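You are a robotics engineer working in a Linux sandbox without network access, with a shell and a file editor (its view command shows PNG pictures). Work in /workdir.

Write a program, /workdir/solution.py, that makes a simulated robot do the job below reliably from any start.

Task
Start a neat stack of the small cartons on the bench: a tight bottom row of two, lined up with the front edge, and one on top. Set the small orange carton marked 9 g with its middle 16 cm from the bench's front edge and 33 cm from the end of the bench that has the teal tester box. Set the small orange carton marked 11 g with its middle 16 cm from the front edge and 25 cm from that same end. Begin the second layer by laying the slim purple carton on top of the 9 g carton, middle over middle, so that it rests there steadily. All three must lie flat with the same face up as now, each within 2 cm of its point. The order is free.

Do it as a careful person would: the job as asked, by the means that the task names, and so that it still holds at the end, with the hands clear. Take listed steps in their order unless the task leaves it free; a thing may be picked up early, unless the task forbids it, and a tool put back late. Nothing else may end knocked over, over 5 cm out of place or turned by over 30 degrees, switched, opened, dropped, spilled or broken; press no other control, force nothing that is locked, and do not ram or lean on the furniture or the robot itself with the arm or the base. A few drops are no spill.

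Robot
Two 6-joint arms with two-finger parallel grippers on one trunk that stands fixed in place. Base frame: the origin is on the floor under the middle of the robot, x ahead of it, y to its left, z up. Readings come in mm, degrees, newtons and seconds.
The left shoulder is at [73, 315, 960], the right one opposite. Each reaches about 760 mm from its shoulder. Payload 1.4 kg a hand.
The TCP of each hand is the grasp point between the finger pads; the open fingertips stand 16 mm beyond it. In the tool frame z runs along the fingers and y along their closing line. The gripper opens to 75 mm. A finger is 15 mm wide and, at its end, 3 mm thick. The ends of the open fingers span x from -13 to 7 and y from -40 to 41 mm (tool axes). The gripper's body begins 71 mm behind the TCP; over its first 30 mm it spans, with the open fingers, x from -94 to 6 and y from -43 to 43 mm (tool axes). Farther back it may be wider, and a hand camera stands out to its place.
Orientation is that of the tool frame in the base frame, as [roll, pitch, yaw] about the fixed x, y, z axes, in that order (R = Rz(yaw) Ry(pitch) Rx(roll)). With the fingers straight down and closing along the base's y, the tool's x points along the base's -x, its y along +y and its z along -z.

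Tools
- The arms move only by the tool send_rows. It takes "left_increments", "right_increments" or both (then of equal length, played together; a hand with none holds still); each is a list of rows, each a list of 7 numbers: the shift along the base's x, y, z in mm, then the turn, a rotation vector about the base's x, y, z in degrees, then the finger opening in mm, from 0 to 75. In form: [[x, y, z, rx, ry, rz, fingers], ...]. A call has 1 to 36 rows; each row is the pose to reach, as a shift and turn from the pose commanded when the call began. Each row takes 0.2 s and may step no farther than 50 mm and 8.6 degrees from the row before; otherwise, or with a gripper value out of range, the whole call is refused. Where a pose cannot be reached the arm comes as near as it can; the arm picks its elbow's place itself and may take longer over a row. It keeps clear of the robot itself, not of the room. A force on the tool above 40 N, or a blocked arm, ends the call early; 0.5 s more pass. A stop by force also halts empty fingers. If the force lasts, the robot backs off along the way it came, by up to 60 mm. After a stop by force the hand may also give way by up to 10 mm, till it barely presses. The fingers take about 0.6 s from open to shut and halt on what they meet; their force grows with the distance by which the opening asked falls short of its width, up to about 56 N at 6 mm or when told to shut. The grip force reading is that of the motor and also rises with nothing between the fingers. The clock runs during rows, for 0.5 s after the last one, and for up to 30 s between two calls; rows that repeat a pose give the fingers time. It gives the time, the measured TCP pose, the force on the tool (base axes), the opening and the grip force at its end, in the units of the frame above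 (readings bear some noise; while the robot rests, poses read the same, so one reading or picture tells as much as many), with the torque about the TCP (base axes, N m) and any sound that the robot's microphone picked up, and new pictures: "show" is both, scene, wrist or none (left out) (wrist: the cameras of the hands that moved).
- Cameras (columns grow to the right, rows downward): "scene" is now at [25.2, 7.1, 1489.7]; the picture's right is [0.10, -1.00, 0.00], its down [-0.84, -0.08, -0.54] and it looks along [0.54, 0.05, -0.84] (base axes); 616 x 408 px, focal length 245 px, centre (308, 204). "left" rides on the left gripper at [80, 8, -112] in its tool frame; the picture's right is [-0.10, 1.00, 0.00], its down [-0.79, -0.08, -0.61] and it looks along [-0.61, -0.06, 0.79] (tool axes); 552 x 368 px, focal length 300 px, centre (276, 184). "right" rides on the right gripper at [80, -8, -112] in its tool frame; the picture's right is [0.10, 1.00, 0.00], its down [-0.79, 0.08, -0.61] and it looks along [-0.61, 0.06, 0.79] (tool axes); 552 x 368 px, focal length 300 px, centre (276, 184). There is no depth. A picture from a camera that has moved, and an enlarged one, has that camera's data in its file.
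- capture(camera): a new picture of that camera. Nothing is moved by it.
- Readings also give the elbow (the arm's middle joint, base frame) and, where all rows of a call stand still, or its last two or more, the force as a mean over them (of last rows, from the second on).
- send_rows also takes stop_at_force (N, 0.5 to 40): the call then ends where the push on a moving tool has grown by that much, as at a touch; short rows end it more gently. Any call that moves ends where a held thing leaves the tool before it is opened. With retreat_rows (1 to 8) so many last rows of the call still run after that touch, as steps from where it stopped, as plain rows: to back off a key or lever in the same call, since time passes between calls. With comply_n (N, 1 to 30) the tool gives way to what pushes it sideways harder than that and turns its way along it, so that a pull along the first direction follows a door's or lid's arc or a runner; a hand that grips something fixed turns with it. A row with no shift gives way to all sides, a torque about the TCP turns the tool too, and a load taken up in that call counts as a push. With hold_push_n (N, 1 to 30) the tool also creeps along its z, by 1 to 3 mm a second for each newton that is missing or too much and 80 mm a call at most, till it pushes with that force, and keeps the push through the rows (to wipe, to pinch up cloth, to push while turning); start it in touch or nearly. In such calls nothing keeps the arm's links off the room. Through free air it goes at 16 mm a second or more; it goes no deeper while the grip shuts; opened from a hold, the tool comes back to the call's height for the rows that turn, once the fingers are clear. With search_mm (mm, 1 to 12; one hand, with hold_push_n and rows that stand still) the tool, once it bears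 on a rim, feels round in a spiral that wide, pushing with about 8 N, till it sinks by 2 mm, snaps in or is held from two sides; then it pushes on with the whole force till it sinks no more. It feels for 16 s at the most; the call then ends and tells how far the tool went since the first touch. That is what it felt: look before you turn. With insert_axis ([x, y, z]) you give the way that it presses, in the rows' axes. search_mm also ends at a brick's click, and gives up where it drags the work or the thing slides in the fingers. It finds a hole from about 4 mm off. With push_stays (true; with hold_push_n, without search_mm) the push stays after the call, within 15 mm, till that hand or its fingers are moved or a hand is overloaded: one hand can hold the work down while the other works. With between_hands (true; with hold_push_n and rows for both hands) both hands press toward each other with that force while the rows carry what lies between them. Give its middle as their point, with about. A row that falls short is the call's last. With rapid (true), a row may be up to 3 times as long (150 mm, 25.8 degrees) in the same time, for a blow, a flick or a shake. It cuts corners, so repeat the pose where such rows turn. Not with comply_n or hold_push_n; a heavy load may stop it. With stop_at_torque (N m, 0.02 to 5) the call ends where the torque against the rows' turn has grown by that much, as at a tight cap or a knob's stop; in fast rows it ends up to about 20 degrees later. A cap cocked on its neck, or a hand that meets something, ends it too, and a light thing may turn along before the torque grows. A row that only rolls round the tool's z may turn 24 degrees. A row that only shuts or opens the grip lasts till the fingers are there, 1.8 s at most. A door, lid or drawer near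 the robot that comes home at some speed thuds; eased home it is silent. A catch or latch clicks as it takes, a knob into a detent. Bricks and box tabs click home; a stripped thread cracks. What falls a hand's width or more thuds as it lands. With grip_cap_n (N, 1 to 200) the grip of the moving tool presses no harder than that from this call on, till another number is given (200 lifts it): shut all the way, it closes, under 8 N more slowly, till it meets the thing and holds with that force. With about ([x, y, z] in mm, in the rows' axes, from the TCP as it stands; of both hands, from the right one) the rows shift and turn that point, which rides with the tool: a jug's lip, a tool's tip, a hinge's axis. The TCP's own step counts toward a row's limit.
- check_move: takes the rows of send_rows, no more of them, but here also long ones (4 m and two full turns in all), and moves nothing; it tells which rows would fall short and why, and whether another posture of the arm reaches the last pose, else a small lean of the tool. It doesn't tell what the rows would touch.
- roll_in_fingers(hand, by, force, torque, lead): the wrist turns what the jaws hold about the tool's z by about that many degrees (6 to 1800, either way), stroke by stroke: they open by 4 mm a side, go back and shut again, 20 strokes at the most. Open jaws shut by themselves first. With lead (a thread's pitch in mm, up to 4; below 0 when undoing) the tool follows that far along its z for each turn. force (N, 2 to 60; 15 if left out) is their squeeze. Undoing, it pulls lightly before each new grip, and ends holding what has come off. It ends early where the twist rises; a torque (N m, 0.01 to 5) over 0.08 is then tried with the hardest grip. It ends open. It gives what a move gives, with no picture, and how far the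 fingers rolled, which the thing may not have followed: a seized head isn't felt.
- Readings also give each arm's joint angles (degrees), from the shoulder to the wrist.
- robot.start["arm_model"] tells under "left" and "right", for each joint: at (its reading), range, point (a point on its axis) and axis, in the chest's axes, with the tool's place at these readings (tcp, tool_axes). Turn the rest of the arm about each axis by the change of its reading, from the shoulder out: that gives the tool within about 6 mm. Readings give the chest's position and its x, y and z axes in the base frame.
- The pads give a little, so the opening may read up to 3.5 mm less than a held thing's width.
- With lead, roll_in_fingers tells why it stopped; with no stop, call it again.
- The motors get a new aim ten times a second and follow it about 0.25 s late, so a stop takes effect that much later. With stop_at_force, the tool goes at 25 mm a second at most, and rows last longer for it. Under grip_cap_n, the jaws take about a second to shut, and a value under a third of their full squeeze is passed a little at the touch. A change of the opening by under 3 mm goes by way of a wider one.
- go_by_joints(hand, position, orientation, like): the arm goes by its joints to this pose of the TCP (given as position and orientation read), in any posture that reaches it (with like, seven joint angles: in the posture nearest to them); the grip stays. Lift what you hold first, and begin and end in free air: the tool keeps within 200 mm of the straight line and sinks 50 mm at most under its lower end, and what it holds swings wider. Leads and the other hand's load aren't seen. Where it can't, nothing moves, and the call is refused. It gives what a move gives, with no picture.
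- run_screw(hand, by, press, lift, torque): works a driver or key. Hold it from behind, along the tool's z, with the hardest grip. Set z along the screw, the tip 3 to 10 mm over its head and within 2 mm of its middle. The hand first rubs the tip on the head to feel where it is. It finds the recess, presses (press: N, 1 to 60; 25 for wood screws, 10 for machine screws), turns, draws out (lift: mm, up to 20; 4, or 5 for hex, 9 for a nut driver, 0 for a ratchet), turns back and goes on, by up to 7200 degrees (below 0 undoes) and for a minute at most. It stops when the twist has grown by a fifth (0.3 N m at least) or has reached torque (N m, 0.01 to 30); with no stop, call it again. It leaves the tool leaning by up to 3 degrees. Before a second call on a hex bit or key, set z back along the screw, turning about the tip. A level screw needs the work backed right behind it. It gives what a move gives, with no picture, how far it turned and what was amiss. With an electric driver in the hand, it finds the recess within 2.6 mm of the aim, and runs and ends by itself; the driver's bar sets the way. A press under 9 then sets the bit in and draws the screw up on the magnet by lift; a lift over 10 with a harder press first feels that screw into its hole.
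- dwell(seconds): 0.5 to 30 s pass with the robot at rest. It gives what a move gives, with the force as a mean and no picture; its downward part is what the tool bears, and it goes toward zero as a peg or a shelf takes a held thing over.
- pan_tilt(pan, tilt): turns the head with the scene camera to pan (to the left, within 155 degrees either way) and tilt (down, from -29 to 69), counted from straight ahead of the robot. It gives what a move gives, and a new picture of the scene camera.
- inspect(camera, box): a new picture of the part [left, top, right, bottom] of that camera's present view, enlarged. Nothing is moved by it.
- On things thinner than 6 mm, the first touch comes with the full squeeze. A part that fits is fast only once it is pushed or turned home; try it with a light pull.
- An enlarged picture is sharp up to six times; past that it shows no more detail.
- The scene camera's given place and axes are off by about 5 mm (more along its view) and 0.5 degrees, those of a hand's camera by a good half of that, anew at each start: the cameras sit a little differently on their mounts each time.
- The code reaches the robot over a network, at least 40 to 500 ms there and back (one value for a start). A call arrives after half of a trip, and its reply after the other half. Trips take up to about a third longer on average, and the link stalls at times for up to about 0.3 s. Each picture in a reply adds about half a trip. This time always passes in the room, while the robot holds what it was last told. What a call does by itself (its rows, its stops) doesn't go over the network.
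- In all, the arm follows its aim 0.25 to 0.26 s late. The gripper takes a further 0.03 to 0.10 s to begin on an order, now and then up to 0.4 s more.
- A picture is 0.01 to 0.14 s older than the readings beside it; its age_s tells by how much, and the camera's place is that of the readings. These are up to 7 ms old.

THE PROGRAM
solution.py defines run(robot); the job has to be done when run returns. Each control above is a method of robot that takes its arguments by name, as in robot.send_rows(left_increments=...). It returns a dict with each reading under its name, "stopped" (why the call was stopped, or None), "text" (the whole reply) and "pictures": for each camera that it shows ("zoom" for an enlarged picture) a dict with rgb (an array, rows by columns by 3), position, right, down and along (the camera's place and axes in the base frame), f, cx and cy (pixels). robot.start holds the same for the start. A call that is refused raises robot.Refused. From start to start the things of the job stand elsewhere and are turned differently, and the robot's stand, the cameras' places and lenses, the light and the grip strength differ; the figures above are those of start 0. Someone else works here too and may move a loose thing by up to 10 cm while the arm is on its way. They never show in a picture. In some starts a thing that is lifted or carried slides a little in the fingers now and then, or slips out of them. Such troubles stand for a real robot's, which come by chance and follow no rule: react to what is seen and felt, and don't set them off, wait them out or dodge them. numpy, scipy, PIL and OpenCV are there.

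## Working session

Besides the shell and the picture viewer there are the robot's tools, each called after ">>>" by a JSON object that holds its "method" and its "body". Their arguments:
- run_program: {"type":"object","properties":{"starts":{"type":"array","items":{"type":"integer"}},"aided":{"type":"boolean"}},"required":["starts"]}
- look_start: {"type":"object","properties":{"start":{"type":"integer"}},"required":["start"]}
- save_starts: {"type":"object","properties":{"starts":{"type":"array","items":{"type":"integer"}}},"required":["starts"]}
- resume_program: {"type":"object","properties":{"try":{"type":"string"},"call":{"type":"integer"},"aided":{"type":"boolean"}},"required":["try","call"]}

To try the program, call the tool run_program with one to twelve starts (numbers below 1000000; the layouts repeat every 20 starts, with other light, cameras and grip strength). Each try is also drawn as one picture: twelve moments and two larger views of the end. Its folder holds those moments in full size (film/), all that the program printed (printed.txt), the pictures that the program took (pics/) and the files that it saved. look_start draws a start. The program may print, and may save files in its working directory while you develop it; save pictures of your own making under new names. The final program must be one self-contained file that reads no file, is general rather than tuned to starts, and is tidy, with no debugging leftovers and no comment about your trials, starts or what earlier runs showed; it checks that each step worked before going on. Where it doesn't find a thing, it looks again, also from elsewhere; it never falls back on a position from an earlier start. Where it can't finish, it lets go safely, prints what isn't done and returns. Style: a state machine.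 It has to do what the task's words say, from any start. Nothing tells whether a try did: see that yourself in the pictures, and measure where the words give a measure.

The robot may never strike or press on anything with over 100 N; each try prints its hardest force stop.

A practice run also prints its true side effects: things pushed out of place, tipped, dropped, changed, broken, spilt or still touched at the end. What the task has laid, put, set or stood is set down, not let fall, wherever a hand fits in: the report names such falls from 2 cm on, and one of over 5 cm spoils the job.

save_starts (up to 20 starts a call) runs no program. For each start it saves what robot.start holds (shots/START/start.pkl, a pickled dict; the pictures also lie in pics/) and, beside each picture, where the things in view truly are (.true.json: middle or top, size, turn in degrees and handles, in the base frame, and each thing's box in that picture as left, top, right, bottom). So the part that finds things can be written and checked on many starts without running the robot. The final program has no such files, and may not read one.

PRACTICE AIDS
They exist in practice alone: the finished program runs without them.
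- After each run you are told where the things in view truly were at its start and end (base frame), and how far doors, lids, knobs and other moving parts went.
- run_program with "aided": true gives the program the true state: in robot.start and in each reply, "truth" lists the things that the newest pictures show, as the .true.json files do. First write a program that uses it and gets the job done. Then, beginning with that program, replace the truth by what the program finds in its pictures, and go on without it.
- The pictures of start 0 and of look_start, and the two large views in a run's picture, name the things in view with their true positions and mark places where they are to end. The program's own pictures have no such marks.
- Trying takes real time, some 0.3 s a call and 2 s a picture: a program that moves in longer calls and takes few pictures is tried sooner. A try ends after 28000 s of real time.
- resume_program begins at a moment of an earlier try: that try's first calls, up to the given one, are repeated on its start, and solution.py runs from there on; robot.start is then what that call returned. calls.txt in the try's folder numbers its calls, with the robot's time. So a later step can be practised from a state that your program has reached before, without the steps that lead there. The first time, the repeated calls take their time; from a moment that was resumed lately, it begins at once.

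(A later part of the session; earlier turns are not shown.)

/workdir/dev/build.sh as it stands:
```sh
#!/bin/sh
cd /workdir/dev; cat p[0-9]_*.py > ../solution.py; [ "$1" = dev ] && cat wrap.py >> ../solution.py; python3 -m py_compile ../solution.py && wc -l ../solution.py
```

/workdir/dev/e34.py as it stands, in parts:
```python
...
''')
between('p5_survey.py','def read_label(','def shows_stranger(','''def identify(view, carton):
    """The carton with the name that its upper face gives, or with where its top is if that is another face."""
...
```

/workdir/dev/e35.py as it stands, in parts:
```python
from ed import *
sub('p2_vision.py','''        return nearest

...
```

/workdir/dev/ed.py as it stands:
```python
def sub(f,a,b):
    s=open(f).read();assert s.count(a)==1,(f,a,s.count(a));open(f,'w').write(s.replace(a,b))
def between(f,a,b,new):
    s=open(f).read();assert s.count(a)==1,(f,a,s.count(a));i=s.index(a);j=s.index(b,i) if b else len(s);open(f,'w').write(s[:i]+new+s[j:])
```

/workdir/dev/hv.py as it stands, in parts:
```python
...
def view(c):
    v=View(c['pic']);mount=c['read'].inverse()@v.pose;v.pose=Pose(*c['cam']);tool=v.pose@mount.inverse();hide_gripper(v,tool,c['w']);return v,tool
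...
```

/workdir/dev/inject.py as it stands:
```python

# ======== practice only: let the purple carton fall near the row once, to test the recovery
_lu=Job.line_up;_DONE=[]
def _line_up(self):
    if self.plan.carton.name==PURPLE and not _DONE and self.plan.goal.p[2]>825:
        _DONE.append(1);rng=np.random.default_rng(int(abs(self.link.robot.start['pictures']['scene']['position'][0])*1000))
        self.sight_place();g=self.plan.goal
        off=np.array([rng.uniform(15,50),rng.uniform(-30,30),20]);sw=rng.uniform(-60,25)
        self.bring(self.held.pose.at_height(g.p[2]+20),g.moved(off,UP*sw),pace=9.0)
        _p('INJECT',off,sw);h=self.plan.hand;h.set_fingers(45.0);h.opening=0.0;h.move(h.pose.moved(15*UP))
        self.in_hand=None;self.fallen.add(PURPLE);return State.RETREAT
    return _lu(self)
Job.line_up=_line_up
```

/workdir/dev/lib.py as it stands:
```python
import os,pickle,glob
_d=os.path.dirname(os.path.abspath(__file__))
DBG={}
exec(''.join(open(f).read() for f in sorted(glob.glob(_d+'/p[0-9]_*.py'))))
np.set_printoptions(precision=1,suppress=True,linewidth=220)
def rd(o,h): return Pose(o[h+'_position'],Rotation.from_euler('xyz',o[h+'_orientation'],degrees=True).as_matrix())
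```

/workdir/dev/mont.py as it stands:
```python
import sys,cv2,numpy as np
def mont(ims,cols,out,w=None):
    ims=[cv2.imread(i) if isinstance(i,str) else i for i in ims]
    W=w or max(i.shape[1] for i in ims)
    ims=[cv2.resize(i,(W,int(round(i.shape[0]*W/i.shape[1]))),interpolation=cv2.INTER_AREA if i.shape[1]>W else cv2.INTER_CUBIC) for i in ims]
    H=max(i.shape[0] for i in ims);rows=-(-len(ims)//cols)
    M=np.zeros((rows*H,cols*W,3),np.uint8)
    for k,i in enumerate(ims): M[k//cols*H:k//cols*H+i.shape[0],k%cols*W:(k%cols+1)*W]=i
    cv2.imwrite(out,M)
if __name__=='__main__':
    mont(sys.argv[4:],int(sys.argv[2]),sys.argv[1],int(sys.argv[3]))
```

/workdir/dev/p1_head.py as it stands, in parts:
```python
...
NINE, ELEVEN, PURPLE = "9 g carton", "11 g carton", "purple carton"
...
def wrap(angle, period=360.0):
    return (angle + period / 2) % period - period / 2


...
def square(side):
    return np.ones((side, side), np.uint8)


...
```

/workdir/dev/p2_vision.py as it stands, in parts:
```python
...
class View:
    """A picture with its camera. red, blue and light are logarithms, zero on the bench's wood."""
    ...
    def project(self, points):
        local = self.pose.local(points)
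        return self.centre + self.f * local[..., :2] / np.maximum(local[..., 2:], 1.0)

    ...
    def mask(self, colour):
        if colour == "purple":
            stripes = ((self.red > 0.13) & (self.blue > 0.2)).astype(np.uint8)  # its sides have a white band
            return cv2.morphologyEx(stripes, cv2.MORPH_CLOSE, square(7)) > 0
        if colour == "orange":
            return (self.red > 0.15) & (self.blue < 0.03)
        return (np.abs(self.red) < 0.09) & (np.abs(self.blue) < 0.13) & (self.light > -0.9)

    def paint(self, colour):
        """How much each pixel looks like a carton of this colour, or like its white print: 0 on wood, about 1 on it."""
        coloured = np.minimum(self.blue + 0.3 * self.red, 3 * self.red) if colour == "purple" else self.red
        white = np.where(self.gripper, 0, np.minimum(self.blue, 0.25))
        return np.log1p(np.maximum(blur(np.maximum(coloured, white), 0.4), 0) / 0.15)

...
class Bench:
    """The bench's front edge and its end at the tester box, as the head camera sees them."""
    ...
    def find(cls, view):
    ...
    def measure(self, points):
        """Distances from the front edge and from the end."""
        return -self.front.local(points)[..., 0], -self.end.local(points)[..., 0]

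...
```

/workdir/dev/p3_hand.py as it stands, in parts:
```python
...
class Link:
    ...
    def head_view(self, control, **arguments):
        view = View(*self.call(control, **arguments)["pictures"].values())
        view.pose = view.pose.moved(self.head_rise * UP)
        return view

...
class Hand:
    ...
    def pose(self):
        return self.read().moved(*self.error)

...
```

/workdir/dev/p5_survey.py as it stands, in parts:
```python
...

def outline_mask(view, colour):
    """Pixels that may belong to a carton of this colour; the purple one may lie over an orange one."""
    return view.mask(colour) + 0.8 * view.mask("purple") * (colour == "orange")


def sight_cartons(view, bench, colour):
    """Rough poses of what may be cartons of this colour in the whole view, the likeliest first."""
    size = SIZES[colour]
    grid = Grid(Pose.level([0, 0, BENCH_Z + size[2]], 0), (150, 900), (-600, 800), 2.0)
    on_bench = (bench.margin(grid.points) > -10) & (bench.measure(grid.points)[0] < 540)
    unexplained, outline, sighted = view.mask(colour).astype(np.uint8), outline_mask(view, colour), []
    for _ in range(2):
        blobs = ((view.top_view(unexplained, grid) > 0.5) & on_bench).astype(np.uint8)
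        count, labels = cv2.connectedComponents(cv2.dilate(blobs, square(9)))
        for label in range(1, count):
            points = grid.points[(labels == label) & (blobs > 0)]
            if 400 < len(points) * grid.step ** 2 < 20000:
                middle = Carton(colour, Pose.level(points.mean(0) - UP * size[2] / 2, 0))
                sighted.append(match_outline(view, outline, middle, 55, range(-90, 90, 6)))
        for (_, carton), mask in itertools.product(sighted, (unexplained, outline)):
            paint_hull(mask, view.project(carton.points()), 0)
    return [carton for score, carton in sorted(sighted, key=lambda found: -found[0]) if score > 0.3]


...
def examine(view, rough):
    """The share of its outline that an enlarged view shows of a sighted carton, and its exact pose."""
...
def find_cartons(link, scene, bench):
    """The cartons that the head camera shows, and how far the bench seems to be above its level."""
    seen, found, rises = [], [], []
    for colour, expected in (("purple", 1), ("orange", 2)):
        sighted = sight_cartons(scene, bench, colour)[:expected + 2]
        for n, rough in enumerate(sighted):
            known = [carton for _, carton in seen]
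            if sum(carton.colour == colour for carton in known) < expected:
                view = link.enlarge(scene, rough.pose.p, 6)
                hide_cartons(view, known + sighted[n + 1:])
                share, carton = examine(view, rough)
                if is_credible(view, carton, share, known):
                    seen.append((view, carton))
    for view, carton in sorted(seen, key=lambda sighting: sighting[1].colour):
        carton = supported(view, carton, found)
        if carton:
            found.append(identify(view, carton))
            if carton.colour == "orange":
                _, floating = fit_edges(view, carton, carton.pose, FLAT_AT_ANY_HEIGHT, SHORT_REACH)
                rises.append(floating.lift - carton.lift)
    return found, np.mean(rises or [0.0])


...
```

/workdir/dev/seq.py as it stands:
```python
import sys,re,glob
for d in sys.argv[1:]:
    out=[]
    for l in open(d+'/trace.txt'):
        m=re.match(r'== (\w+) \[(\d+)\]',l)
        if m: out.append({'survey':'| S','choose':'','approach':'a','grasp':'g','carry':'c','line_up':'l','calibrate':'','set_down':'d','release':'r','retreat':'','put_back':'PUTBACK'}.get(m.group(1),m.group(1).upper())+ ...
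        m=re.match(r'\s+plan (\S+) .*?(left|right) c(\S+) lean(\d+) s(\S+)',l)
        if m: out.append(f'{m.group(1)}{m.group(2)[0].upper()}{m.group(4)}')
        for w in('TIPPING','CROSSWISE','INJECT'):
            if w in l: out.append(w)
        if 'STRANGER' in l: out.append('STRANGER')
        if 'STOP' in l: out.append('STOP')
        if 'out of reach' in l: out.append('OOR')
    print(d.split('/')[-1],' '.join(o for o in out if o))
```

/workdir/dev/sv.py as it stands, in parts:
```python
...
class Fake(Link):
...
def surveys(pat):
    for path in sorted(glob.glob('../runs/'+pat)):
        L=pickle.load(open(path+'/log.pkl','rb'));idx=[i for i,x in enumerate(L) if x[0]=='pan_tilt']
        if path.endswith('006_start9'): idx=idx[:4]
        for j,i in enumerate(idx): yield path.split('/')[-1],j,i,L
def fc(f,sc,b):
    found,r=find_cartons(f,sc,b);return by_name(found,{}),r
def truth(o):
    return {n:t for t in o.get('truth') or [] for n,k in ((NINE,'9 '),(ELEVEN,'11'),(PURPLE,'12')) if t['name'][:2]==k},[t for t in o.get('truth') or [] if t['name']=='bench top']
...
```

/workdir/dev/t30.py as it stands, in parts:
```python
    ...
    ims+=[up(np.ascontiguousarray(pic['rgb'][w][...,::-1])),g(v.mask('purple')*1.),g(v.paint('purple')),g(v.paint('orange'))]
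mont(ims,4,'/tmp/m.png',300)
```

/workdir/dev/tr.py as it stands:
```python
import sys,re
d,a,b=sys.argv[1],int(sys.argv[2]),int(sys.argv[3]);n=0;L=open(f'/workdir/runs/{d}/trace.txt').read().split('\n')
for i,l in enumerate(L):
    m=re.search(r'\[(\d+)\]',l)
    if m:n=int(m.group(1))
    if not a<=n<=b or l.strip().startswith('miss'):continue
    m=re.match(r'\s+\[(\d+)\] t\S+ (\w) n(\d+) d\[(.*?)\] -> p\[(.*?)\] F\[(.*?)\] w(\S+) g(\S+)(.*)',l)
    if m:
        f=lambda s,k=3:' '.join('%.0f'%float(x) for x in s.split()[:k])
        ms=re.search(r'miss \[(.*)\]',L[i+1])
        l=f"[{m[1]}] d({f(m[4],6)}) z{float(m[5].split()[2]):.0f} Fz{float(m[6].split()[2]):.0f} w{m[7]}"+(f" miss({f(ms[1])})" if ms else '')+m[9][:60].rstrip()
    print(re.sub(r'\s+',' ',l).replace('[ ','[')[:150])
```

```bash
cd /workdir/dev; python3 seq.py ../runs/012_start* | sed 's/ .*INJECT/ ... INJECT/'; for r in 69 71; do python3 tr.py 012_start$r 80 110 | grep -v "d(" | cut -c1-120 | tail -9; done; python3 - <<'EOF'
import pickle
for r in ('69','71'):
    L=pickle.load(open(f'/workdir/runs/012_start{r}/log.pkl','rb'));I=[i for i,x in enumerate(L) if x[0]=='pan_tilt'];print(I,[t for t in L[I[-1]][2]['truth'] if t['name'][:2]=='12'])
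EOF
```

```text
012_start60 ... INJECT | S85 purpleR50 a g c l d r | S116
012_start63 ... INJECT | S80 purpleR30 a g c l d r | S111
012_start64 ... INJECT | S80 purpleR40 a g c l d r | S109
012_start65 ... INJECT | S94 purpleL25 a g c l d r | S123
012_start69 ... INJECT | S81
012_start71 ... INJECT | S92
 [84] fit orange q0.94 d[-4.8 0.2 -0. -0. 0. 0.5] at[467.8 22.4 811. ] yaw89.1 tilt0.0
 [85] fit orange q0.95 d[0. 0. 0. -0. -0. 0.] at[467. -56.6 811. ] yaw-89.8 tilt0.0
 [89] fit orange q0.90 d[-5.1 0. -0. 0. 0. 0.2] at[465.6 20.6 811. ] yaw-90.2 tilt0.0
 [90] fit orange q0.93 d[0. 0. 0. -0. -0. 0.] at[465.1 -58.9 811. ] yaw90.6 tilt0.0
 [92] fit orange q0.92 d[-4.7 0.1 -0. -0. 0. -0. ] at[470.1 25.6 811. ] yaw-90.7 tilt0.0
 [93] fit orange q0.88 d[0. -0. 0. -0. -0. 0.] at[469.3 -53.6 811. ] yaw-89.7 tilt0.0
 [97] fit orange q0.93 d[-4.7 0. -0. -0. 0. 0.6] at[464.6 22.1 811. ] yaw-90.8 tilt0.0
 [98] fit orange q0.89 d[-0. -0. -0. -0. -0. -0.] at[463.9 -56.8 811. ] yaw-89.7 tilt0.0

 [95] fit purple q0.95 d[3.6 -0.2 -5.2 -0.9 0.1 -0.7] at[495.7 -41.5 831. ] yaw-113.2 tilt53.9
 [96] fit orange q0.89 d[-0. 0. -0. 0. 0. -0.] at[462.7 -21. 811. ] yaw-89.9 tilt0.0
 [97] fit orange q0.89 d[-0. -0. 0. 0. -0. 0.] at[463.3 -100.2 811. ] yaw-90.5 tilt0.0
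 rise -1.1
 9 g carton [462.7 -21. 811. ] yaw -89.9 tilt 0.0 side 0 off [-0.4 -2.8 0. ]
 11 g carton [463.3 -100.2 811. ] yaw -90.5 tilt 0.0 side 0 off [0.5 -1.9 0. ]
 purple carton [495.7 -41.5 831. ] yaw -113.2 tilt 53.9 side -1 off [33. -20.5 -2.5]
== choose [97]

[3, 7, 34, 61, 83, 88, 91, 96] [{'name': '12 mm spark plug box', 'centre': [498.0, 21.0, 811.0], 'size': [86.0, 23.0, 23.0], 'yaw': -93.0, 'tilt': 90, 'foot_top_z': [800.0, 823.0]}]
[3, 7, 34, 43, 72, 94] [{'name': '12 mm spark plug box', 'centre': [500.0, -46.0, 811.0], 'size': [86.0, 23.0, 23.0], 'yaw': -86.0, 'tilt': 0, 'foot_top_z': [800.0, 823.0]}]
```

```bash
cd /workdir/dev; cat > t32.py <<'EOF'
from sv import *
from mont import mont
ims=[]
for a in sys.argv[1:]:
    r,i=a.split(':');i=int(i)
    L=pickle.load(open(f'../runs/{r}/log.pkl','rb'));pic=list(L[i][2]['pictures'].values())[0];v=View(pic);T,B=truth(L[i][2]);b=Bench.find(v)
    m=v.project(np.array(T[PURPLE]['centre'])).astype(int);w=np.s_[m[1]-20:m[1]+20,m[0]-30:m[0]+30]
    up=lambda a:cv2.resize(a,None,fx=5,fy=5,interpolation=cv2.INTER_NEAREST)
    g=lambda a:up(cv2.cvtColor((np.clip(a[w],0,1)*255).astype(np.uint8),cv2.COLOR_GRAY2BGR))
    S=sight_cartons(v,b,'purple');print(a,[(s.pose.p,s.pose.yaw) for s in S],T[PURPLE])
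    z=np.ascontiguousarray(list(L[i+1][2]['pictures'].values())[0]['rgb'][...,::-1])
    ims+=[up(np.ascontiguousarray(pic['rgb'][w][...,::-1])),g(v.mask('purple')*1.),g(v.paint('purple')),cv2.resize(z,(300,200))]
mont(ims,4,'/tmp/m.png',300)
EOF
python3 t32.py 012_start69:83 012_start69:91 012_start71:94
```

```text
012_start69:83 [] {'name': '12 mm spark plug box', 'centre': [498.0, 21.0, 811.0], 'size': [86.0, 23.0, 23.0], 'yaw': -93.0, 'tilt': 90, 'foot_top_z': [800.0, 823.0]}
012_start69:91 [] {'name': '12 mm spark plug box', 'centre': [498.0, 21.0, 811.0], 'size': [86.0, 23.0, 23.0], 'yaw': -93.0, 'tilt': 90, 'foot_top_z': [800.0, 823.0]}
012_start71:94 [(array([504.5, -43.3, 811.5]), np.float64(-89.99999999999999))] {'name': '12 mm spark plug box', 'centre': [500.0, -46.0, 811.0], 'size': [86.0, 23.0, 23.0], 'yaw': -86.0, 'tilt': 0, 'foot_top_z': [800.0, 823.0]}
```

View /tmp/m.png

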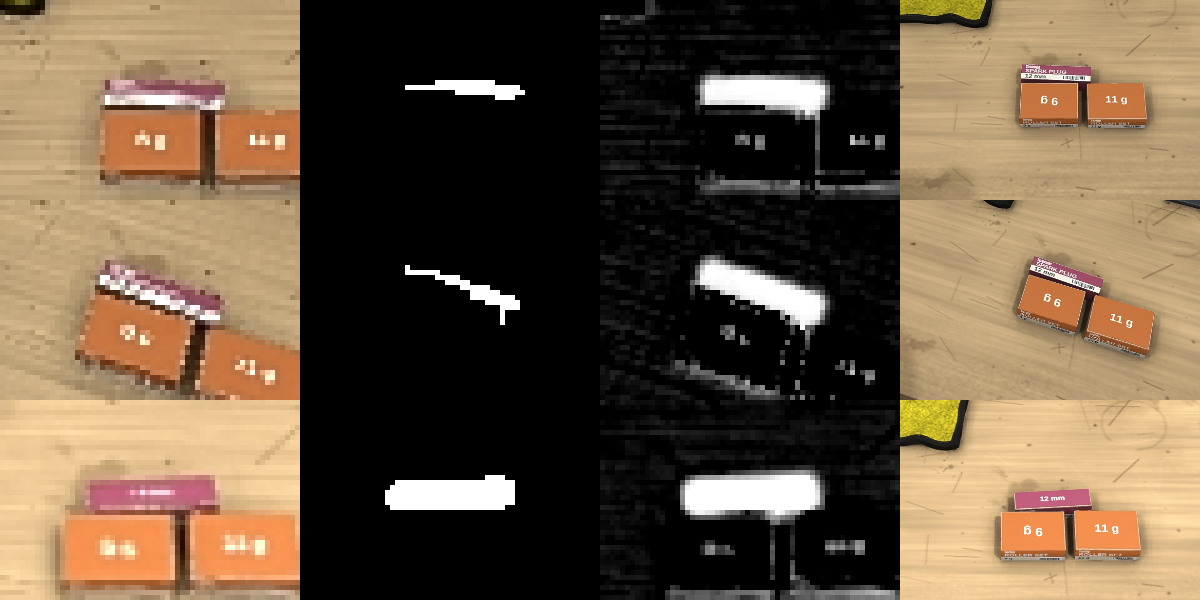

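```bash
cd /workdir/dev; cat > e36.py <<'EOF'
from ed import *
between('p2_vision.py','''            stripes = (''','''        if colour == "orange":''','''            near = cv2.dilate(((self.red > 0.13) & (self.blue > 0.2)).astype(np.uint8), square(9)) > 0
            return near & (self.blue > 0.17)  # with the white band on its sides
''')
between('p5_survey.py','def outline_mask(','def sight_cartons(','')
sub('p5_survey.py','''    unexplained, outline, sighted = view.mask(colour).astype(np.uint8), outline_mask(view, colour), []
''','''    unexplained, sighted = view.mask(colour).astype(np.uint8), []
    outline = np.maximum(unexplained, 0.7 * (view.mask("orange") | view.mask("purple")))  # each may hide the other
''')
sub('p5_survey.py','''                share, carton = examine(view, rough)
''','''                if colour == "purple":
                    view.hidden |= cv2.erode(view.mask("orange").astype(np.uint8), square(9))
                share, carton = examine(view, rough)
''')
EOF
PYTHONPATH=. python3 e36.py; rm -f /tmp/rough.pkl; cat > t33.py <<'EOF'
from sv import *
import lib
ex=lib.examine;Q=[]
def spy(v,r):
    o=ex(v,r);Q.append(round(float(o[0]),2));return o
lib.examine=spy
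for run,j,i,L in surveys(sys.argv[1]):
    if j==0:
        f=Fake(L,i,0);sc=f.head_view('pan_tilt');rise=-find_cartons(f,sc,Bench.find(sc))[1]
    T,B=truth(L[i][2])
    if len(T)<3 or np.linalg.norm(np.subtract(T[PURPLE]['centre'],T[NINE]['centre']))>110 or np.linalg.norm(np.subtract(T[ELEVEN]['centre'],T[NINE]['centre']))>100:continue
    Q.clear();f=Fake(L,i,rise);sc=f.head_view('pan_tilt');b=Bench.find(sc);C,_=fc(f,sc,b)
    B=B[0];bc=np.array(B.get('centre',B.get('top')));s=''
    for n,k in C.items():
        t=T[n];ff,fe=b.measure(k.pose.p);e=np.array([ff-(t['centre'][0]-bc[0]+400),fe-(t['centre'][1]-bc[1]+800),k.pose.p[2]-t['centre'][2],wrap(k.pose.yaw-b.front.yaw-t['yaw'],180)])
        if n==PURPLE or np.abs(e).max()>4.5 or k.top_side:s+=f" {n[:2]}{e.round().astype(int)} t{k.pose.tilt:.0f}/{t.get('tilt')} s{k.top_side}"
    print(run[1:3],run[-2:],i,f.far,Q,'MISSING'*(len(C)<3),s)
EOF
python3 t33.py '011_*' > /tmp/a.txt 2>&1 & cd /workdir/dev; python3 t33.py '012_*' > /tmp/b.txt 2>&1; wait; cat /tmp/a.txt /tmp/b.txt
```

```text
11 60 88 1 [1.0, 0.94, 0.95]   pu[ 2  4 -2  1] t27/28 s0
11 60 94 1 [1.0, 0.92, 0.94]   pu[ 2  3 -2  1] t27/28 s0
11 60 98 2 [1.0, 0.94, 0.96]   pu[ 2  2 -2  1] t27/28 s0
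11 60 104 2 [1.0, 0.95, 0.95]   pu[ 3  4 -2  1] t26/28 s0
11 63 90 18 [0.92, 0.9, 0.93]   pu[2 0 0 0] t0/90 s-1
11 63 95 0 [0.85, 0.87, 0.9]   pu[2 1 0 0] t0/90 s-1
11 63 122 0 [0.74, 0.86, 0.75]   pu[ 1 -2  0  0] t0/90 s1
11 63 128 1 [0.94, 0.84, 0.67]   pu[ 1 -2  0  0] t0/90 s1
11 64 80 2 [1.0, 0.95, 0.9]   pu[1 2 1 1] t20/22 s0
11 64 86 1 [0.99, 0.86, 0.89]   pu[1 2 1 1] t20/22 s0
11 64 90 1 [1.0, 0.85, 0.9]   pu[1 1 1 1] t20/22 s0
11 64 96 1 [1.0, 0.92, 0.89]   pu[1 2 1 1] t20/22 s0
11 65 101 1 [0.92, 0.93, 0.85]   pu[2 3 0 0] t0/0 s0
11 66 86 1 [0.99, 0.91, 0.85]   pu[2 2 0 0] t17/18 s0
11 66 92 1 [0.99, 0.89, 0.89]   pu[1 2 1 0] t18/18 s0
11 66 96 1 [1.0, 0.94, 0.92]   pu[1 1 0 0] t17/18 s0
11 66 102 1 [0.99, 0.91, 0.92]   pu[1 3 0 0] t17/18 s0
11 69 85 1 [1.0, 0.96, 0.99]   pu[0 1 0 0] t0/90 s1
11 69 112 0 [1.0, 0.85, 0.68]   pu[0 0 0 1] t0/90 s1
11 71 89 0 [0.99, 0.95, 0.93]   pu[2 2 0 0] t0/90 s1
11 71 98 1 [1.0, 0.93, 0.95]   pu[1 1 0 0] t0/90 s1
11 71 128 1 [0.74, 0.94, 0.72]   pu[1 4 0 0] t0/90 s1
11 71 136 1 [0.74, 0.85, 0.79]   pu[2 0 0 0] t0/90 s1
11 71 140 0 [0.74, 0.86, 0.68]   pu[2 4 0 0] t0/90 s1
11 71 148 0 [0.73, 0.93, 0.84]   pu[ 1 -1  0  0] t0/90 s1
12 60 87 1 [0.99, 0.97, 0.9]   pu[ 3  3 -2  1] t26/28 s0
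12 60 118 1 [0.97, 0.83, 0.76]   pu[1 2 0 0] t0/0 s0
12 63 82 1 [1.0, 0.81, 0.94]   pu[2 0 1 2] t22/25 s0
12 63 113 1 [0.94, 0.85, 0.8]   pu[ 1 -1  0  0] t0/0 s0
12 64 82 2 [1.0, 0.92, 0.9]   pu[1 2 1 1] t20/22 s0
12 64 111 0 [0.94, 0.81, 0.72]   pu[2 2 0 0] t0/0 s0
12 65 96 1 [0.81, 0.89, 0.87]   pu[ 2  2  0 -1] t0/0 s0
12 65 125 1 [0.85, 0.85, 0.76]   pu[1 3 0 0] t0/0 s0
12 69 83 8 [0.84, 0.87, 0.87]   pu[0 1 0 0] t0/90 s1
12 69 88 9 [0.81, 0.92, 0.82]   pu[0 2 0 0] t0/90 s1
12 69 91 8 [0.86, 0.89, 0.85]   pu[0 1 0 0] t0/90 s1
12 69 96 9 [0.87, 0.91, 0.9]   pu[0 1 0 1] t0/90 s1
12 71 94 1 [0.76, 0.88, 0.87]   pu[1 3 0 0] t0/0 s0
```

```bash
cd /workdir/dev; ./build.sh dev; cat inject.py >> ../solution.py
```

```text
1563 ../solution.py
```

>>> {"method": "run_program", "body": {"starts": [69,71,72,74,76,78], "aided": true}}

```text
start 69: the program ran to its end; ended at 322 s after 175 calls; force stops 0; side effects: none; picture: runs/013_start69/film.png
truly, at the start (base frame, mm): 9 g roller box middle [452.0, 140.0, 811.0], turned 180.0 degrees; bench top top [700.0, 500.0, 800.0], turned 180.0 degrees; 11 g roller box middle [435.0, -224.0, 811.0], turned 180.0 degrees; 12 mm spark plug box middle [568.0, -132.0, 811.0], turned 180.0 degrees; plugs drawer middle [493.0, 500.0, 679.0], slid to 0.0 (shut 0.0, open 330.0); sundries drawer middle [493.0, 18.0, 679.0], slid to 0.0 (shut 0.0, open 330.0); blackened bulb middle [700.0, -165.0, 832.0], turned 180.0 degrees; indicator bulb middle [700.0, -130.0, 832.0], turned 180.0 degrees; indicator bulb middle [700.0, -95.0, 832.0], turned 180.0 degrees; bulb rack middle [700.0, -148.0, 812.0], turned 180.0 degrees
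truly, at the end (base frame, mm): 9 g roller box middle [459.0, 28.0, 811.0], turned 91.0 degrees; bench top top [700.0, 500.0, 800.0], turned 180.0 degrees; 11 g roller box middle [457.0, -51.0, 811.0], turned -90.0 degrees; 12 mm spark plug box middle [457.0, 28.0, 833.0], turned -90.0 degrees
truly, parts that move: plugs drawer slides from 0 (shut) to 330 (open) mm: 0 at the start, 0 to 0 on the way, 0 at the end; sundries drawer slides from 0 (shut) to 330 (open) mm: 0 at the start, 0 to 0 on the way, 0 at the end; tester power switch turns from -12 (shut) to 12 (open) degrees: -12 at the start, -12 to -12 on the way, -12 at the end; test button slides from 0 (shut) to 4 (open) mm: -0 at the start, -0 to -0 on the way, -0 at the end
Done: the three cartons are stacked.

start 71: the program ran to its end; ended at 397 s after 207 calls; force stops 0; side effects: none; picture: runs/013_start71/film.png
truly, at the start (base frame, mm): 9 g roller box middle [435.0, 212.0, 811.0], turned 180.0 degrees; bench top top [700.0, 450.0, 800.0], turned 180.0 degrees; 11 g roller box middle [448.0, -190.0, 811.0], turned 180.0 degrees; 12 mm spark plug box middle [556.0, -99.0, 811.0], turned 180.0 degrees; sundries drawer middle [493.0, -32.0, 679.0], slid to 0.0 (shut 0.0, open 330.0); blackened bulb middle [700.0, -182.0, 832.0], turned 180.0 degrees; indicator bulb middle [700.0, -147.0, 832.0], turned 180.0 degrees; indicator bulb middle [700.0, -112.0, 832.0], turned 180.0 degrees; bulb rack middle [700.0, -165.0, 812.0], turned 180.0 degrees
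truly, at the end (base frame, mm): 9 g roller box middle [457.0, -22.0, 811.0], turned 90.0 degrees; bench top top [700.0, 450.0, 800.0], turned 180.0 degrees; 11 g roller box middle [457.0, -100.0, 811.0], turned -90.0 degrees; 12 mm spark plug box middle [456.0, -23.0, 833.0], turned 90.0 degrees
truly, parts that move: sundries drawer slides from 0 (shut) to 330 (open) mm: 0 at the start, 0 to 0 on the way, 0 at the end; plugs drawer slides from 0 (shut) to 330 (open) mm: 0 at the start, 0 to 0 on the way, 0 at the end; tester power switch turns from -12 (shut) to 12 (open) degrees: -12 at the start, -12 to -12 on the way, -12 at the end; test button slides from 0 (shut) to 4 (open) mm: -0 at the start, -0 to -0 on the way, -0 at the end
Done: the three cartons are stacked.

start 72: the program ran to its end; ended at 194 s after 124 calls; force stops 0; side effects: none; picture: runs/013_start72/film.png
truly, at the start (base frame, mm): 9 g roller box middle [447.0, 167.0, 811.0], turned 180.0 degrees; bench top top [700.0, 500.0, 800.0], turned 180.0 degrees; 11 g roller box middle [460.0, -215.0, 811.0], turned 180.0 degrees; 12 mm spark plug box middle [595.0, -103.0, 811.0], turned 180.0 degrees; sundries drawer middle [493.0, 18.0, 679.0], slid to 0.0 (shut 0.0, open 330.0); plugs drawer middle [493.0, 500.0, 679.0], slid to 0.0 (shut 0.0, open 330.0); blackened bulb middle [700.0, -142.0, 832.0], turned 180.0 degrees; indicator bulb middle [700.0, -72.0, 832.0], turned 180.0 degrees; bulb rack middle [700.0, -125.0, 812.0], turned 180.0 degrees
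truly, at the end (base frame, mm): 9 g roller box middle [458.0, 26.0, 811.0], turned 90.0 degrees; bench top top [700.0, 500.0, 800.0], turned 180.0 degrees; 11 g roller box middle [457.0, -53.0, 811.0], turned -91.0 degrees; 12 mm spark plug box middle [457.0, 25.0, 833.0], turned -90.0 degrees
truly, parts that move: sundries drawer slides from 0 (shut) to 330 (open) mm: 0 at the start, 0 to 0 on the way, 0 at the end; plugs drawer slides from 0 (shut) to 330 (open) mm: 0 at the start, 0 to 0 on the way, 0 at the end; test button slides from 0 (shut) to 4 (open) mm: -0 at the start, -0 to -0 on the way, -0 at the end; tester power switch turns from -12 (shut) to 12 (open) degrees: -12 at the start, -12 to -12 on the way, -12 at the end
Done: the three cartons are stacked.

start 74: the program ran to its end; ended at 460 s after 255 calls; force stops 0; side effects: none; picture: runs/013_start74/film.png
truly, at the start (base frame, mm): 9 g roller box middle [492.0, 159.0, 811.0], turned 180.0 degrees; bench top top [750.0, 500.0, 800.0], turned 180.0 degrees; 11 g roller box middle [512.0, -140.0, 811.0], turned 180.0 degrees; 12 mm spark plug box middle [630.0, -6.0, 811.0], turned 180.0 degrees; plugs drawer middle [543.0, 500.0, 679.0], slid to 0.0 (shut 0.0, open 330.0); sundries drawer middle [543.0, 18.0, 679.0], slid to 0.0 (shut 0.0, open 330.0)
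truly, at the end (base frame, mm): 9 g roller box middle [512.0, 28.0, 811.0], turned 93.0 degrees; bench top top [750.0, 500.0, 800.0], turned 180.0 degrees; 11 g roller box middle [509.0, -52.0, 811.0], turned -90.0 degrees; 12 mm spark plug box middle [511.0, 29.0, 833.0], turned -89.0 degrees
truly, parts that move: plugs drawer slides from 0 (shut) to 330 (open) mm: 0 at the start, 0 to 0 on the way, 0 at the end; sundries drawer slides from 0 (shut) to 330 (open) mm: 0 at the start, 0 to 0 on the way, 0 at the end; test button slides from 0 (shut) to 4 (open) mm: -0 at the start, -0 to -0 on the way, -0 at the end; tester power switch turns from -12 (shut) to 12 (open) degrees: -12 at the start, -12 to -12 on the way, -12 at the end
Done: the three cartons are stacked.

start 76: the program ran to its end; ended at 475 s after 287 calls; force stops 0; side effects: none; picture: runs/013_start76/film.png
truly, at the start (base frame, mm): 9 g roller box middle [503.0, 242.0, 811.0], turned 180.0 degrees; bench top top [750.0, 550.0, 800.0], turned 180.0 degrees; 11 g roller box middle [529.0, -82.0, 811.0], turned 180.0 degrees; 12 mm spark plug box middle [608.0, 2.0, 811.0], turned 180.0 degrees; sundries drawer middle [543.0, 68.0, 679.0], slid to 0.0 (shut 0.0, open 330.0); plugs drawer middle [543.0, 550.0, 679.0], slid to 0.0 (shut 0.0, open 330.0)
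truly, at the end (base frame, mm): 9 g roller box middle [512.0, 76.0, 811.0], turned 89.0 degrees; bench top top [750.0, 550.0, 800.0], turned 180.0 degrees; 11 g roller box middle [508.0, -3.0, 811.0], turned -90.0 degrees; 12 mm spark plug box middle [510.0, 76.0, 833.0], turned 90.0 degrees
truly, parts that move: sundries drawer slides from 0 (shut) to 330 (open) mm: 0 at the start, 0 to 0 on the way, 0 at the end; plugs drawer slides from 0 (shut) to 330 (open) mm: 0 at the start, 0 to 0 on the way, 0 at the end; tester power switch turns from -12 (shut) to 12 (open) degrees: -12 at the start, -12 to -12 on the way, -12 at the end; test button slides from 0 (shut) to 4 (open) mm: -0 at the start, -0 to -0 on the way, -0 at the end
Done: the three cartons are stacked.

start 78: the program ran to its end; ended at 379 s after 195 calls; force stops 0; side effects: none; picture: runs/013_start78/film.png
truly, at the start (base frame, mm): 9 g roller box middle [374.0, 161.0, 811.0], turned 180.0 degrees; bench top top [650.0, 450.0, 800.0], turned 180.0 degrees; 11 g roller box middle [355.0, -170.0, 811.0], turned 180.0 degrees; 12 mm spark plug box middle [509.0, -104.0, 811.0], turned 180.0 degrees; sundries drawer middle [443.0, -32.0, 679.0], slid to 0.0 (shut 0.0, open 330.0); plugs drawer middle [443.0, 450.0, 679.0], slid to 0.0 (shut 0.0, open 330.0); indicator bulb middle [650.0, -113.0, 832.0], turned 180.0 degrees; bulb rack middle [650.0, -167.0, 812.0], turned 180.0 degrees; 743 drive belt pack middle [662.0, 461.0, 811.0], turned -83.0 degrees
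truly, at the end (base frame, mm): 9 g roller box middle [410.0, -21.0, 811.0], turned 89.0 degrees; bench top top [650.0, 450.0, 800.0], turned 180.0 degrees; 11 g roller box middle [411.0, -102.0, 811.0], turned -90.0 degrees; 12 mm spark plug box middle [410.0, -23.0, 833.0], turned -90.0 degrees; plugs drawer middle [443.0, 450.0, 679.0], slid to 0.0 (shut 0.0, open 330.0)
truly, parts that move: sundries drawer slides from 0 (shut) to 330 (open) mm: 0 at the start, 0 to 0 on the way, 0 at the end; plugs drawer slides from 0 (shut) to 330 (open) mm: 0 at the start, 0 to 0 on the way, 0 at the end; tester power switch turns from -12 (shut) to 12 (open) degrees: -12 at the start, -12 to -12 on the way, -12 at the end; test button slides from 0 (shut) to 4 (open) mm: -0 at the start, -0 to -0 on the way, -0 at the end
Done: the three cartons are stacked.
```

```bash
cd /workdir/dev; python3 seq.py ../runs/013_start* | sed 's/ .*INJECT/ ... INJECT/'
```

```text
013_start69 ... INJECT | S81 purpleL25 TIPPING a g c l d r | S113 9L20 a g c l d r | S142 purpleL20 a g c l d r | S170
013_start71 ... INJECT | S83 11R25 a g c l d r | S111 purpleR40 a g c l d r | S143 11R20 a g c l d r | S172 purpleL25 a g c l d r | S202
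013_start72 ... INJECT | S87 purpleR25 a g c l d r | S119
013_start74 ... INJECT | S127 purpleR50 a g c l d r | S159 purpleL25 TIPPING a g ABORT | S177 purpleL0 TIPPING a g c l d r | S218 purpleL25 a g c l d r | S250
013_start76 ... INJECT | S120 11R35 a g c l d r | S148 purpleL45 a g c l d r | S178 11R30 a g c l d r | S205 purpleL25 a g c STOP r | S224 purpleL25 a g c l STOP r | S248 purpleL25 a g c l d r | S282
013_start78 ... INJECT | S132 purpleR20 TIPPING a g c l d r | S161 purpleR25 a g c l d r | S190
```

```bash
cd /workdir/dev; cat > ends.py <<'EOF'
import pickle,sys,glob,numpy as np
for p in sorted(glob.glob('../runs/'+sys.argv[1])):
    L=pickle.load(open(p+'/log.pkl','rb'));o=[x for x in L if x[0]=='pan_tilt'][-1][2];T={t['name'][:2]:t for t in o['truth']}
    print(p[8:],[T[k].get('tilt') for k in('9 ','11','12')],end='; ')
EOF
python3 ends.py '013_*'; echo; for r in 69 71 74 76; do echo "--$r"; grep -A400 INJECT ../runs/013_start$r/trace.txt | grep -E "plan|carton \[|INJECT" | sed 's/  */ /g; s/tilt 0.0 side 0//; s/ off .*//; s/ bend.*goal/ goal/' | cut -c1-110 | head -16; done; python3 tr.py 013_start74 164 218 | cut -c1-130
```

```text
013_start69 [0, 0, 0]; 013_start71 [0, 0, 0]; 013_start72 [0, 0, 0]; 013_start74 [0, 0, 0]; 013_start76 [0, 0, 0]; 013_start78 [0, 0, 0]; 
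--69
INJECT [26.7 -6.8 20. ] -0.8324568418705454
 9 g carton [457.6 110.6 811. ] yaw -90.2 
 11 g carton [466.9 -56.5 811. ] yaw -89.7 
 purple carton [508.3 14.6 811.5] yaw -92.1 tilt 0.0 side 1
 plan purple carton left c8.1 lean25 s-19 o49.0 h24 stop[0. 0.] goal[390.2 204.7 815.9] -0 TIPPING
 9 g carton [457.8 110.6 811. ] yaw -90.1 
 11 g carton [466.9 -56.9 811. ] yaw -90.4 
 purple carton [387.1 192.2 811.5] yaw 2.7 
 plan 9 g carton left c0.6 lean20 s0 o75.0 h24 stop[-1.7 13.1] goal[469.2 23.3 811. ] -90
 11 g carton [467. -56.2 811. ] yaw -90.1 
 9 g carton [467.9 21.4 811. ] yaw -90.1 
 purple carton [387.1 192.3 811.5] yaw 2.8 
 plan purple carton left c3.7 lean20 s0 o49.0 h24 stop[-44.4 94. ] goal[467.9 21.4 833.5] -90
 11 g carton [467. -56.1 811. ] yaw 89.9 
 purple carton [466.7 22.5 833.5] yaw -90.2 
 9 g carton [468.7 21.5 811. ] yaw 90.2 
--71
INJECT [ 39. -27.3 20. ] -3.7115622547775686
 11 g carton [462.2 -98.2 811. ] yaw -90.0 
 9 g carton [463.1 -20.3 811. ] yaw -90.2 
 purple carton [502.3 -40.1 811.5] yaw -91.4 
 plan 11 g carton right c1.5 lean25 s8 o75.0 h24 stop[0. 0.] goal[ 462.3 -198.6 811. ] 180
 11 g carton [ 463.7 -197.4 811. ] yaw 0.1 
 9 g carton [462.2 -20.7 811. ] yaw -90.1 
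 purple carton [502.3 -40.2 811.5] yaw -91.6 
 plan purple carton right c6.3 lean40 s27 o49.0 h24 stop[0. 0.] goal[463.7 101.5 811.5] 180
 11 g carton [ 463.7 -197.4 811. ] yaw 0.1 
 9 g carton [461.6 -18.5 811. ] yaw 90.2 
 purple carton [459.9 103.2 811.5] yaw -0.2 
 plan 11 g carton right c1.1 lean20 s0 o75.0 h24 stop[ 0.1 -14.8] goal[462.8 -98.5 811. ] 90
 11 g carton [461.2 -96.5 811. ] yaw -89.8 
 9 g carton [461.6 -20.1 811. ] yaw -90.0 
 purple carton [459.9 103.2 811.5] yaw -0.1 
--74
INJECT [28. 14.3 20. ] -48.43876681288468
 11 g carton [517.9 -56. 811. ] yaw -89.6 
 9 g carton [520.4 22. 811. ] yaw 92.7 
 purple carton [589.5 36.7 811.5] yaw 81.1 tilt 0.0 side -1
 plan purple carton right c11.5 lean50 s-19 o41.0 h24 stop[48.4 10.3] goal[520.4 22. 833.5] 90
 11 g carton [517.8 -56.3 811. ] yaw 90.4 
 9 g carton [521.7 23.9 811. ] yaw -87.2 
 purple carton [528.5 31. 833.5] yaw -90.1 tilt 0.0 side 1
 plan purple carton left c12.2 lean25 s-19 o49.0 h46 stop[0. 0.] goal[437.3 143.1 815.9] 0 TIPPING
 11 g carton [517.8 -56.2 811. ] yaw 90.4 
 9 g carton [521.8 23.8 811. ] yaw -87.3 
 purple carton [528.5 31.1 833.5] yaw -90.1 tilt 0.0 side 1
 plan purple carton left c13.2 lean0 s-27 o49.0 h46 stop[0. 0.] goal[437.4 143.2 815.9] -180 TIPPING
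 11 g carton [517.9 -56.3 811. ] yaw 90.3 
 9 g carton [521.1 24.7 811. ] yaw -86.4 
 purple carton [431.9 151.4 811.5] yaw -3.3 
--76
INJECT [ 19.8 -26.5 20. ] -4.482684329528169
 purple carton [550. 45. 811.5] yaw 86.7 
 11 g carton [511.7 -11.1 811. ] yaw 89.9 
 9 g carton [514. 68.8 811. ] yaw 90.3 
 plan 11 g carton right c1.9 lean35 s-8 o75.0 h24 stop[0. 0.] goal[ 513.1 -110.5 811. ] 0
 11 g carton [ 514.3 -109. 811. ] yaw 1.7 
 purple carton [528.5 43.4 833.5] yaw 80.8 
 9 g carton [514. 68.8 811. ] yaw 90.4 
 plan purple carton left c9.9 lean45 s0 o49.0 h46 stop[0. 0.] goal[511.4 189.5 811.5] -180
 11 g carton [ 514.3 -108.9 811. ] yaw 1.7 
 9 g carton [512.7 69.4 811. ] yaw 89.3 
 purple carton [513.5 188.4 811.5] yaw 0.5 
 plan 11 g carton right c1.4 lean30 s0 o75.0 h24 stop[ 0.3 -14.8] goal[512.6 -10.6 811. ] 90
 11 g carton [511.9 -9.5 811. ] yaw -89.5 
 9 g carton [512.7 69.6 811. ] yaw 89.2 
 purple carton [513.5 188.4 811.5] yaw 0.3 
 [164] fit orange q0.74 d[-0. 0. -0. -0. -0. 0.] at[521.7 23.9 811. ] yaw-87.2 tilt0.0
 rise 3.2
 11 g carton [517.8 -56.3 811. ] yaw 90.4 tilt 0.0 side 0 off [-0.2 1.1 0. ]
 9 g carton [521.7 23.9 811. ] yaw -87.2 tilt 0.0 side 0 off [4. 1.4 0. ]
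 purple carton [528.5 31. 833.5] yaw -90.1 tilt 0.0 side 1 off [6.8 7.1 0. ]
== choose [164]
 plan purple carton left c12.2 lean25 s-19 o49.0 h46 stop[0. 0.] bend[0. 0.] goal[437.3 143.1 815.9] 0 TIPPING
== approach [165]
[166] d(358 -444 -92 -8 -29 -118) z927 Fz2 w49.7 miss(-3 -1 -2)
 [167] fit purple q0.94 d[-3.7 -4.3 -5.3 0.3 0.3 -1.6] at[524.8 26.7 828.2] yaw-91.8 tilt0.4 TRUE [520.0, 36.0, 833.0] 89.0 90
[168] d(-2 -5 -10 -0 0 -2) z911 Fz-0 w49.7 miss(-3 1 -5)
[169] d(0 1 0 -0 0 0) z913 Fz-1 w49.7 miss(-3 1 -3)
 [170] fit purple q0.89 d[-0.5 -1.9 -2.8 -1. 0.1 0. ] at[528.1 29.1 830.7] yaw-90.1 tilt1.0 TRUE [520.0, 36.0, 833.0] 89.0 90
== grasp [170]
[171] d(-4 -23 -66 -1 1 -0) z848 Fz1 w49.7 miss(-5 1 -8)
 [172] fit purple q0.89 d[-2.1 -5.8 -2.9 -2.2 0.2 0.4] at[526.4 25.3 830.6] yaw-89.8 tilt2.2 TRUE [520.0, 36.0, 833.0] 89.0 90
[173] d(0 -4 3 -2 0 1) z847 Fz1 w49.7 miss(-4 2 -6)
 [174] fit purple q0.89 d[0. 0.1 1. -0.2 -0. 0.1] at[528.6 31.1 834.5] yaw-90.0 tilt0.2 TRUE [520.0, 36.0, 833.0] 89.0 90
[175] d(1 1 3 -0 -0 0) z846 Fz0 w49.7 miss(-4 3 -8)
 [176] fit purple q0.88 d[1.2 1.5 0.5 -0. -0.2 0.3] at[529.7 32.6 834. ] yaw-89.8 tilt0.2 TRUE [520.0, 36.0, 833.0] 89.0 90
 error [6.8 11.7 -2. 4.5 3.5 1.8] held
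 TRUE [520.0, 36.0, 833.0] 89.0 90
== abort [176]
== retreat [176]
[177] d(-2 21 82 0 -0 -0) z932 Fz-1 w49.7 miss(-2 0 -0)
== survey [177]
[178] d(-356 443 69 10 36 117) z999 Fz-2 w75.0 miss(-3 2 -3)
 [180] fit purple q1.00 d[-16.2 0.7 22. 0. 0. -0.1] at[528.5 31.1 833.5] yaw-90.1 tilt0.0
 [181] fit orange q0.95 d[-0.1 0. 0. 0. -0. -0.1] at[517.8 -56.2 811. ] yaw90.4 tilt0.0
 [182] fit orange q0.74 d[0. -0. -0. -0. -0. 0.] at[521.8 23.8 811. ] yaw-87.3 tilt0.0
 rise 3.1
 11 g carton [517.8 -56.2 811. ] yaw 90.4 tilt 0.0 side 0 off [-0.2 1.1 0. ]
 9 g carton [521.8 23.8 811. ] yaw -87.3 tilt 0.0 side 0 off [4. 1.1 0. ]
 purple carton [528.5 31.1 833.5] yaw -90.1 tilt 0.0 side 1 off [6.7 7.3 0. ]
== choose [182]
 plan purple carton left c13.2 lean0 s-27 o49.0 h46 stop[0. 0.] bend[0. 0.] goal[437.4 143.2 815.9] -180 TIPPING
== approach [183]
[184] d(359 -448 -89 -2 4 59) z919 Fz-0 w48.3 miss(-2 1 -2)
 [185] fit purple q0.75 d[-5.6 19.2 -8.2 1.8 0.9 -0.7] at[522.9 50.3 825.3] yaw-90.9 tilt2.0 TRUE [520.0, 36.0, 833.0] 89.0 90
[186] d(-1 19 -2 1 -1 -0) z904 Fz1 w48.3 miss(-2 1 -1)
 [187] fit purple q0.85 d[1.2 2.9 -1.1 0.1 0.4 0.2] at[529.7 33.9 832.4] yaw-89.9 tilt0.4 TRUE [520.0, 36.0, 833.0] 89.0 90
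== grasp [187]
[188] d(0 5 -75 1 2 1) z841 Fz2 w48.3 miss(-1 4 -3)
 [189] fit purple q0.89 d[-2.8 -1.5 1.9 -0.2 0.3 0. ] at[525.7 29.5 835.4] yaw-90.1 tilt0.4 TRUE [520.0, 36.0, 833.0] 89.0 90
[190] d(-5 -8 5 -1 1 -0) z840 Fz0 w48.3 miss(-3 2 -6)
 [191] fit purple q0.91 d[-1.5 -2.4 -0.5 -0.1 1.6 -0.3] at[527. 28.7 833. ] yaw-90.4 tilt1.6 TRUE [520.0, 36.0, 833.0] 89.0 90
[192] d(-1 -3 -0 -0 2 -0) z841 Fz-1 w48.3 miss(-4 2 -4)
 [193] fit purple q0.87 d[-1. 0.1 -0.2 0.1 1.1 0.1] at[527.5 31.1 833.3] yaw-90.1 tilt1.1 TRUE [520.0, 36.0, 833.0] 89.0 90
[194] d(0 0 0 -0 -0 -0) z842 Fz1 w22.6
 error [13.5 -3.5 5.7 2.7 -0.8 2.6] held [525.8 31.1 833.5] yaw -90.1 tilt 0.4
 TRUE [517.0, 34.0, 834.0] 94.0 93
== carry [194]
[195] d(-0 2 20 -0 1 -0) z862 Fz-1 w21.9 miss(-3 2 -3)
 [196] fit purple q0.68 d[-2.7 -2.8 -15.4 -10.6 0. 0.1] at[522.7 29.9 839. ] yaw-90.2 tilt10.6 TRUE [511.0, 33.0, 834.0] 89.0 91
[197] d(-46 87 5 -28 -41 -56) z863 Fz-0 w21.9
[198] d(-12 21 4 -12 -11 -18) z866 Fz-0 w21.9 miss(-1 2 -7)
== line_up [198]
 [199] fit purple q0.76 d[2.4 -6.4 -4.4 0. -4.3 6.5] at[438.8 139.4 845.7] yaw-173.8 tilt56.5 TRUE [417.0, 150.0, 853.0] 8.0 29
 grain 0.71 d[-4.9 0.9 -1.8 -2.7 5.7 -1.5]
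[200] d(4 0 -32 4 -2 -5) z840 Fz1 w21.9 miss(-3 1 -6)
== set_down [200]
 [201] fit purple q0.71 d[-1.9 1. 0.6 -0. -1.2 1.9] at[432.5 146.2 820.3] yaw-178.5 tilt56.5 TRUE [421.0, 158.0, 825.0] 3.0 31
 grain 0.70 d[0.2 2.6 0.8 0.1 -0.1 0.3]
[202] d(4 -6 1 -1 1 -2) z837 Fz0 w21.9 miss(-3 1 -4)
[203] d(0 -1 2 -0 1 0) z837 Fz1 w21.9 miss(-2 1 -4)
[204] d(4 -0 -7 -0 -1 0) z833 Fz1 w21.9 miss(3 1 -0)
[205] d(-5 -0 -9 -0 2 -0) z829 Fz2 w21.9 miss(-0 -0 3)
[206] d(3 2 -10 1 -1 0) z827 Fz4 w21.9 miss(0 -1 5)
 [207] fit purple q0.72 d[-1.7 2.6 1.6 -0. 0.6 -0.9] at[434.2 144.5 811.4] yaw179.5 tilt57.6 TRUE [424.0, 152.0, 816.0] 0.0 30
 grain 0.81 d[0.2 0.7 1.7 0.2 0.2 0. ]
[208] d(1 0 25 0 -1 -0) z829 Fz-2 w21.9 miss(-2 1 -5)
 [209] fit purple q0.72 d[-0.1 -0. -0.6 0. -0. 0. ] at[431.8 146.3 815.4] yaw179.3 tilt57.2 TRUE [422.0, 153.0, 816.0] 0.0 30
 grain 0.80 d[0.3 -0.1 -1.8 0. -0.2 -0. ]
[210] d(-2 -3 7 -0 -1 1) z838 Fz-2 w21.9 miss(-2 2 -2)
[211] d(-1 -2 -7 -1 2 -0) z838 Fz-0 w21.9 miss(-2 1 -3)
[212] d(3 0 -7 -0 -1 0) z830 Fz1 w21.9 miss(0 1 -2)
[213] d(-6 -0 -11 -0 1 0) z827 Fz3 w21.9 miss(-1 -1 2)
[214] d(4 2 -6 1 -1 0) z827 Fz4 w21.9 miss(-1 -2 6)
 [215] fit purple q0.72 d[0.3 0.7 1.2 0. 1.1 -1.8] at[434.6 142. 811.6] yaw178.3 tilt57.8 TRUE [424.0, 149.0, 816.0] 0.0 29
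 grain 0.79 d[-0.4 0.1 1.2 -0.1 0.2 -0. ]
 error [8.9 0.7 5.8 0.4 5. 1.3] held [434.1 142.1 813. ] yaw 178.3 tilt 57.9
 TRUE [424.0, 149.0, 816.0] 0.0 29
== release [215]
[216] d(1 -0 5 -0 -0 -0) z827 Fz2 w21.9 miss(0 -0 -0)
[217] d(0 0 0 0 -0 -0) z827 Fz2 w37.0
== retreat [217]
[218] d(2 68 67 0 -3 -0) z878 Fz-1 w37.0 miss(-1 3 -3)
== survey [218]
```

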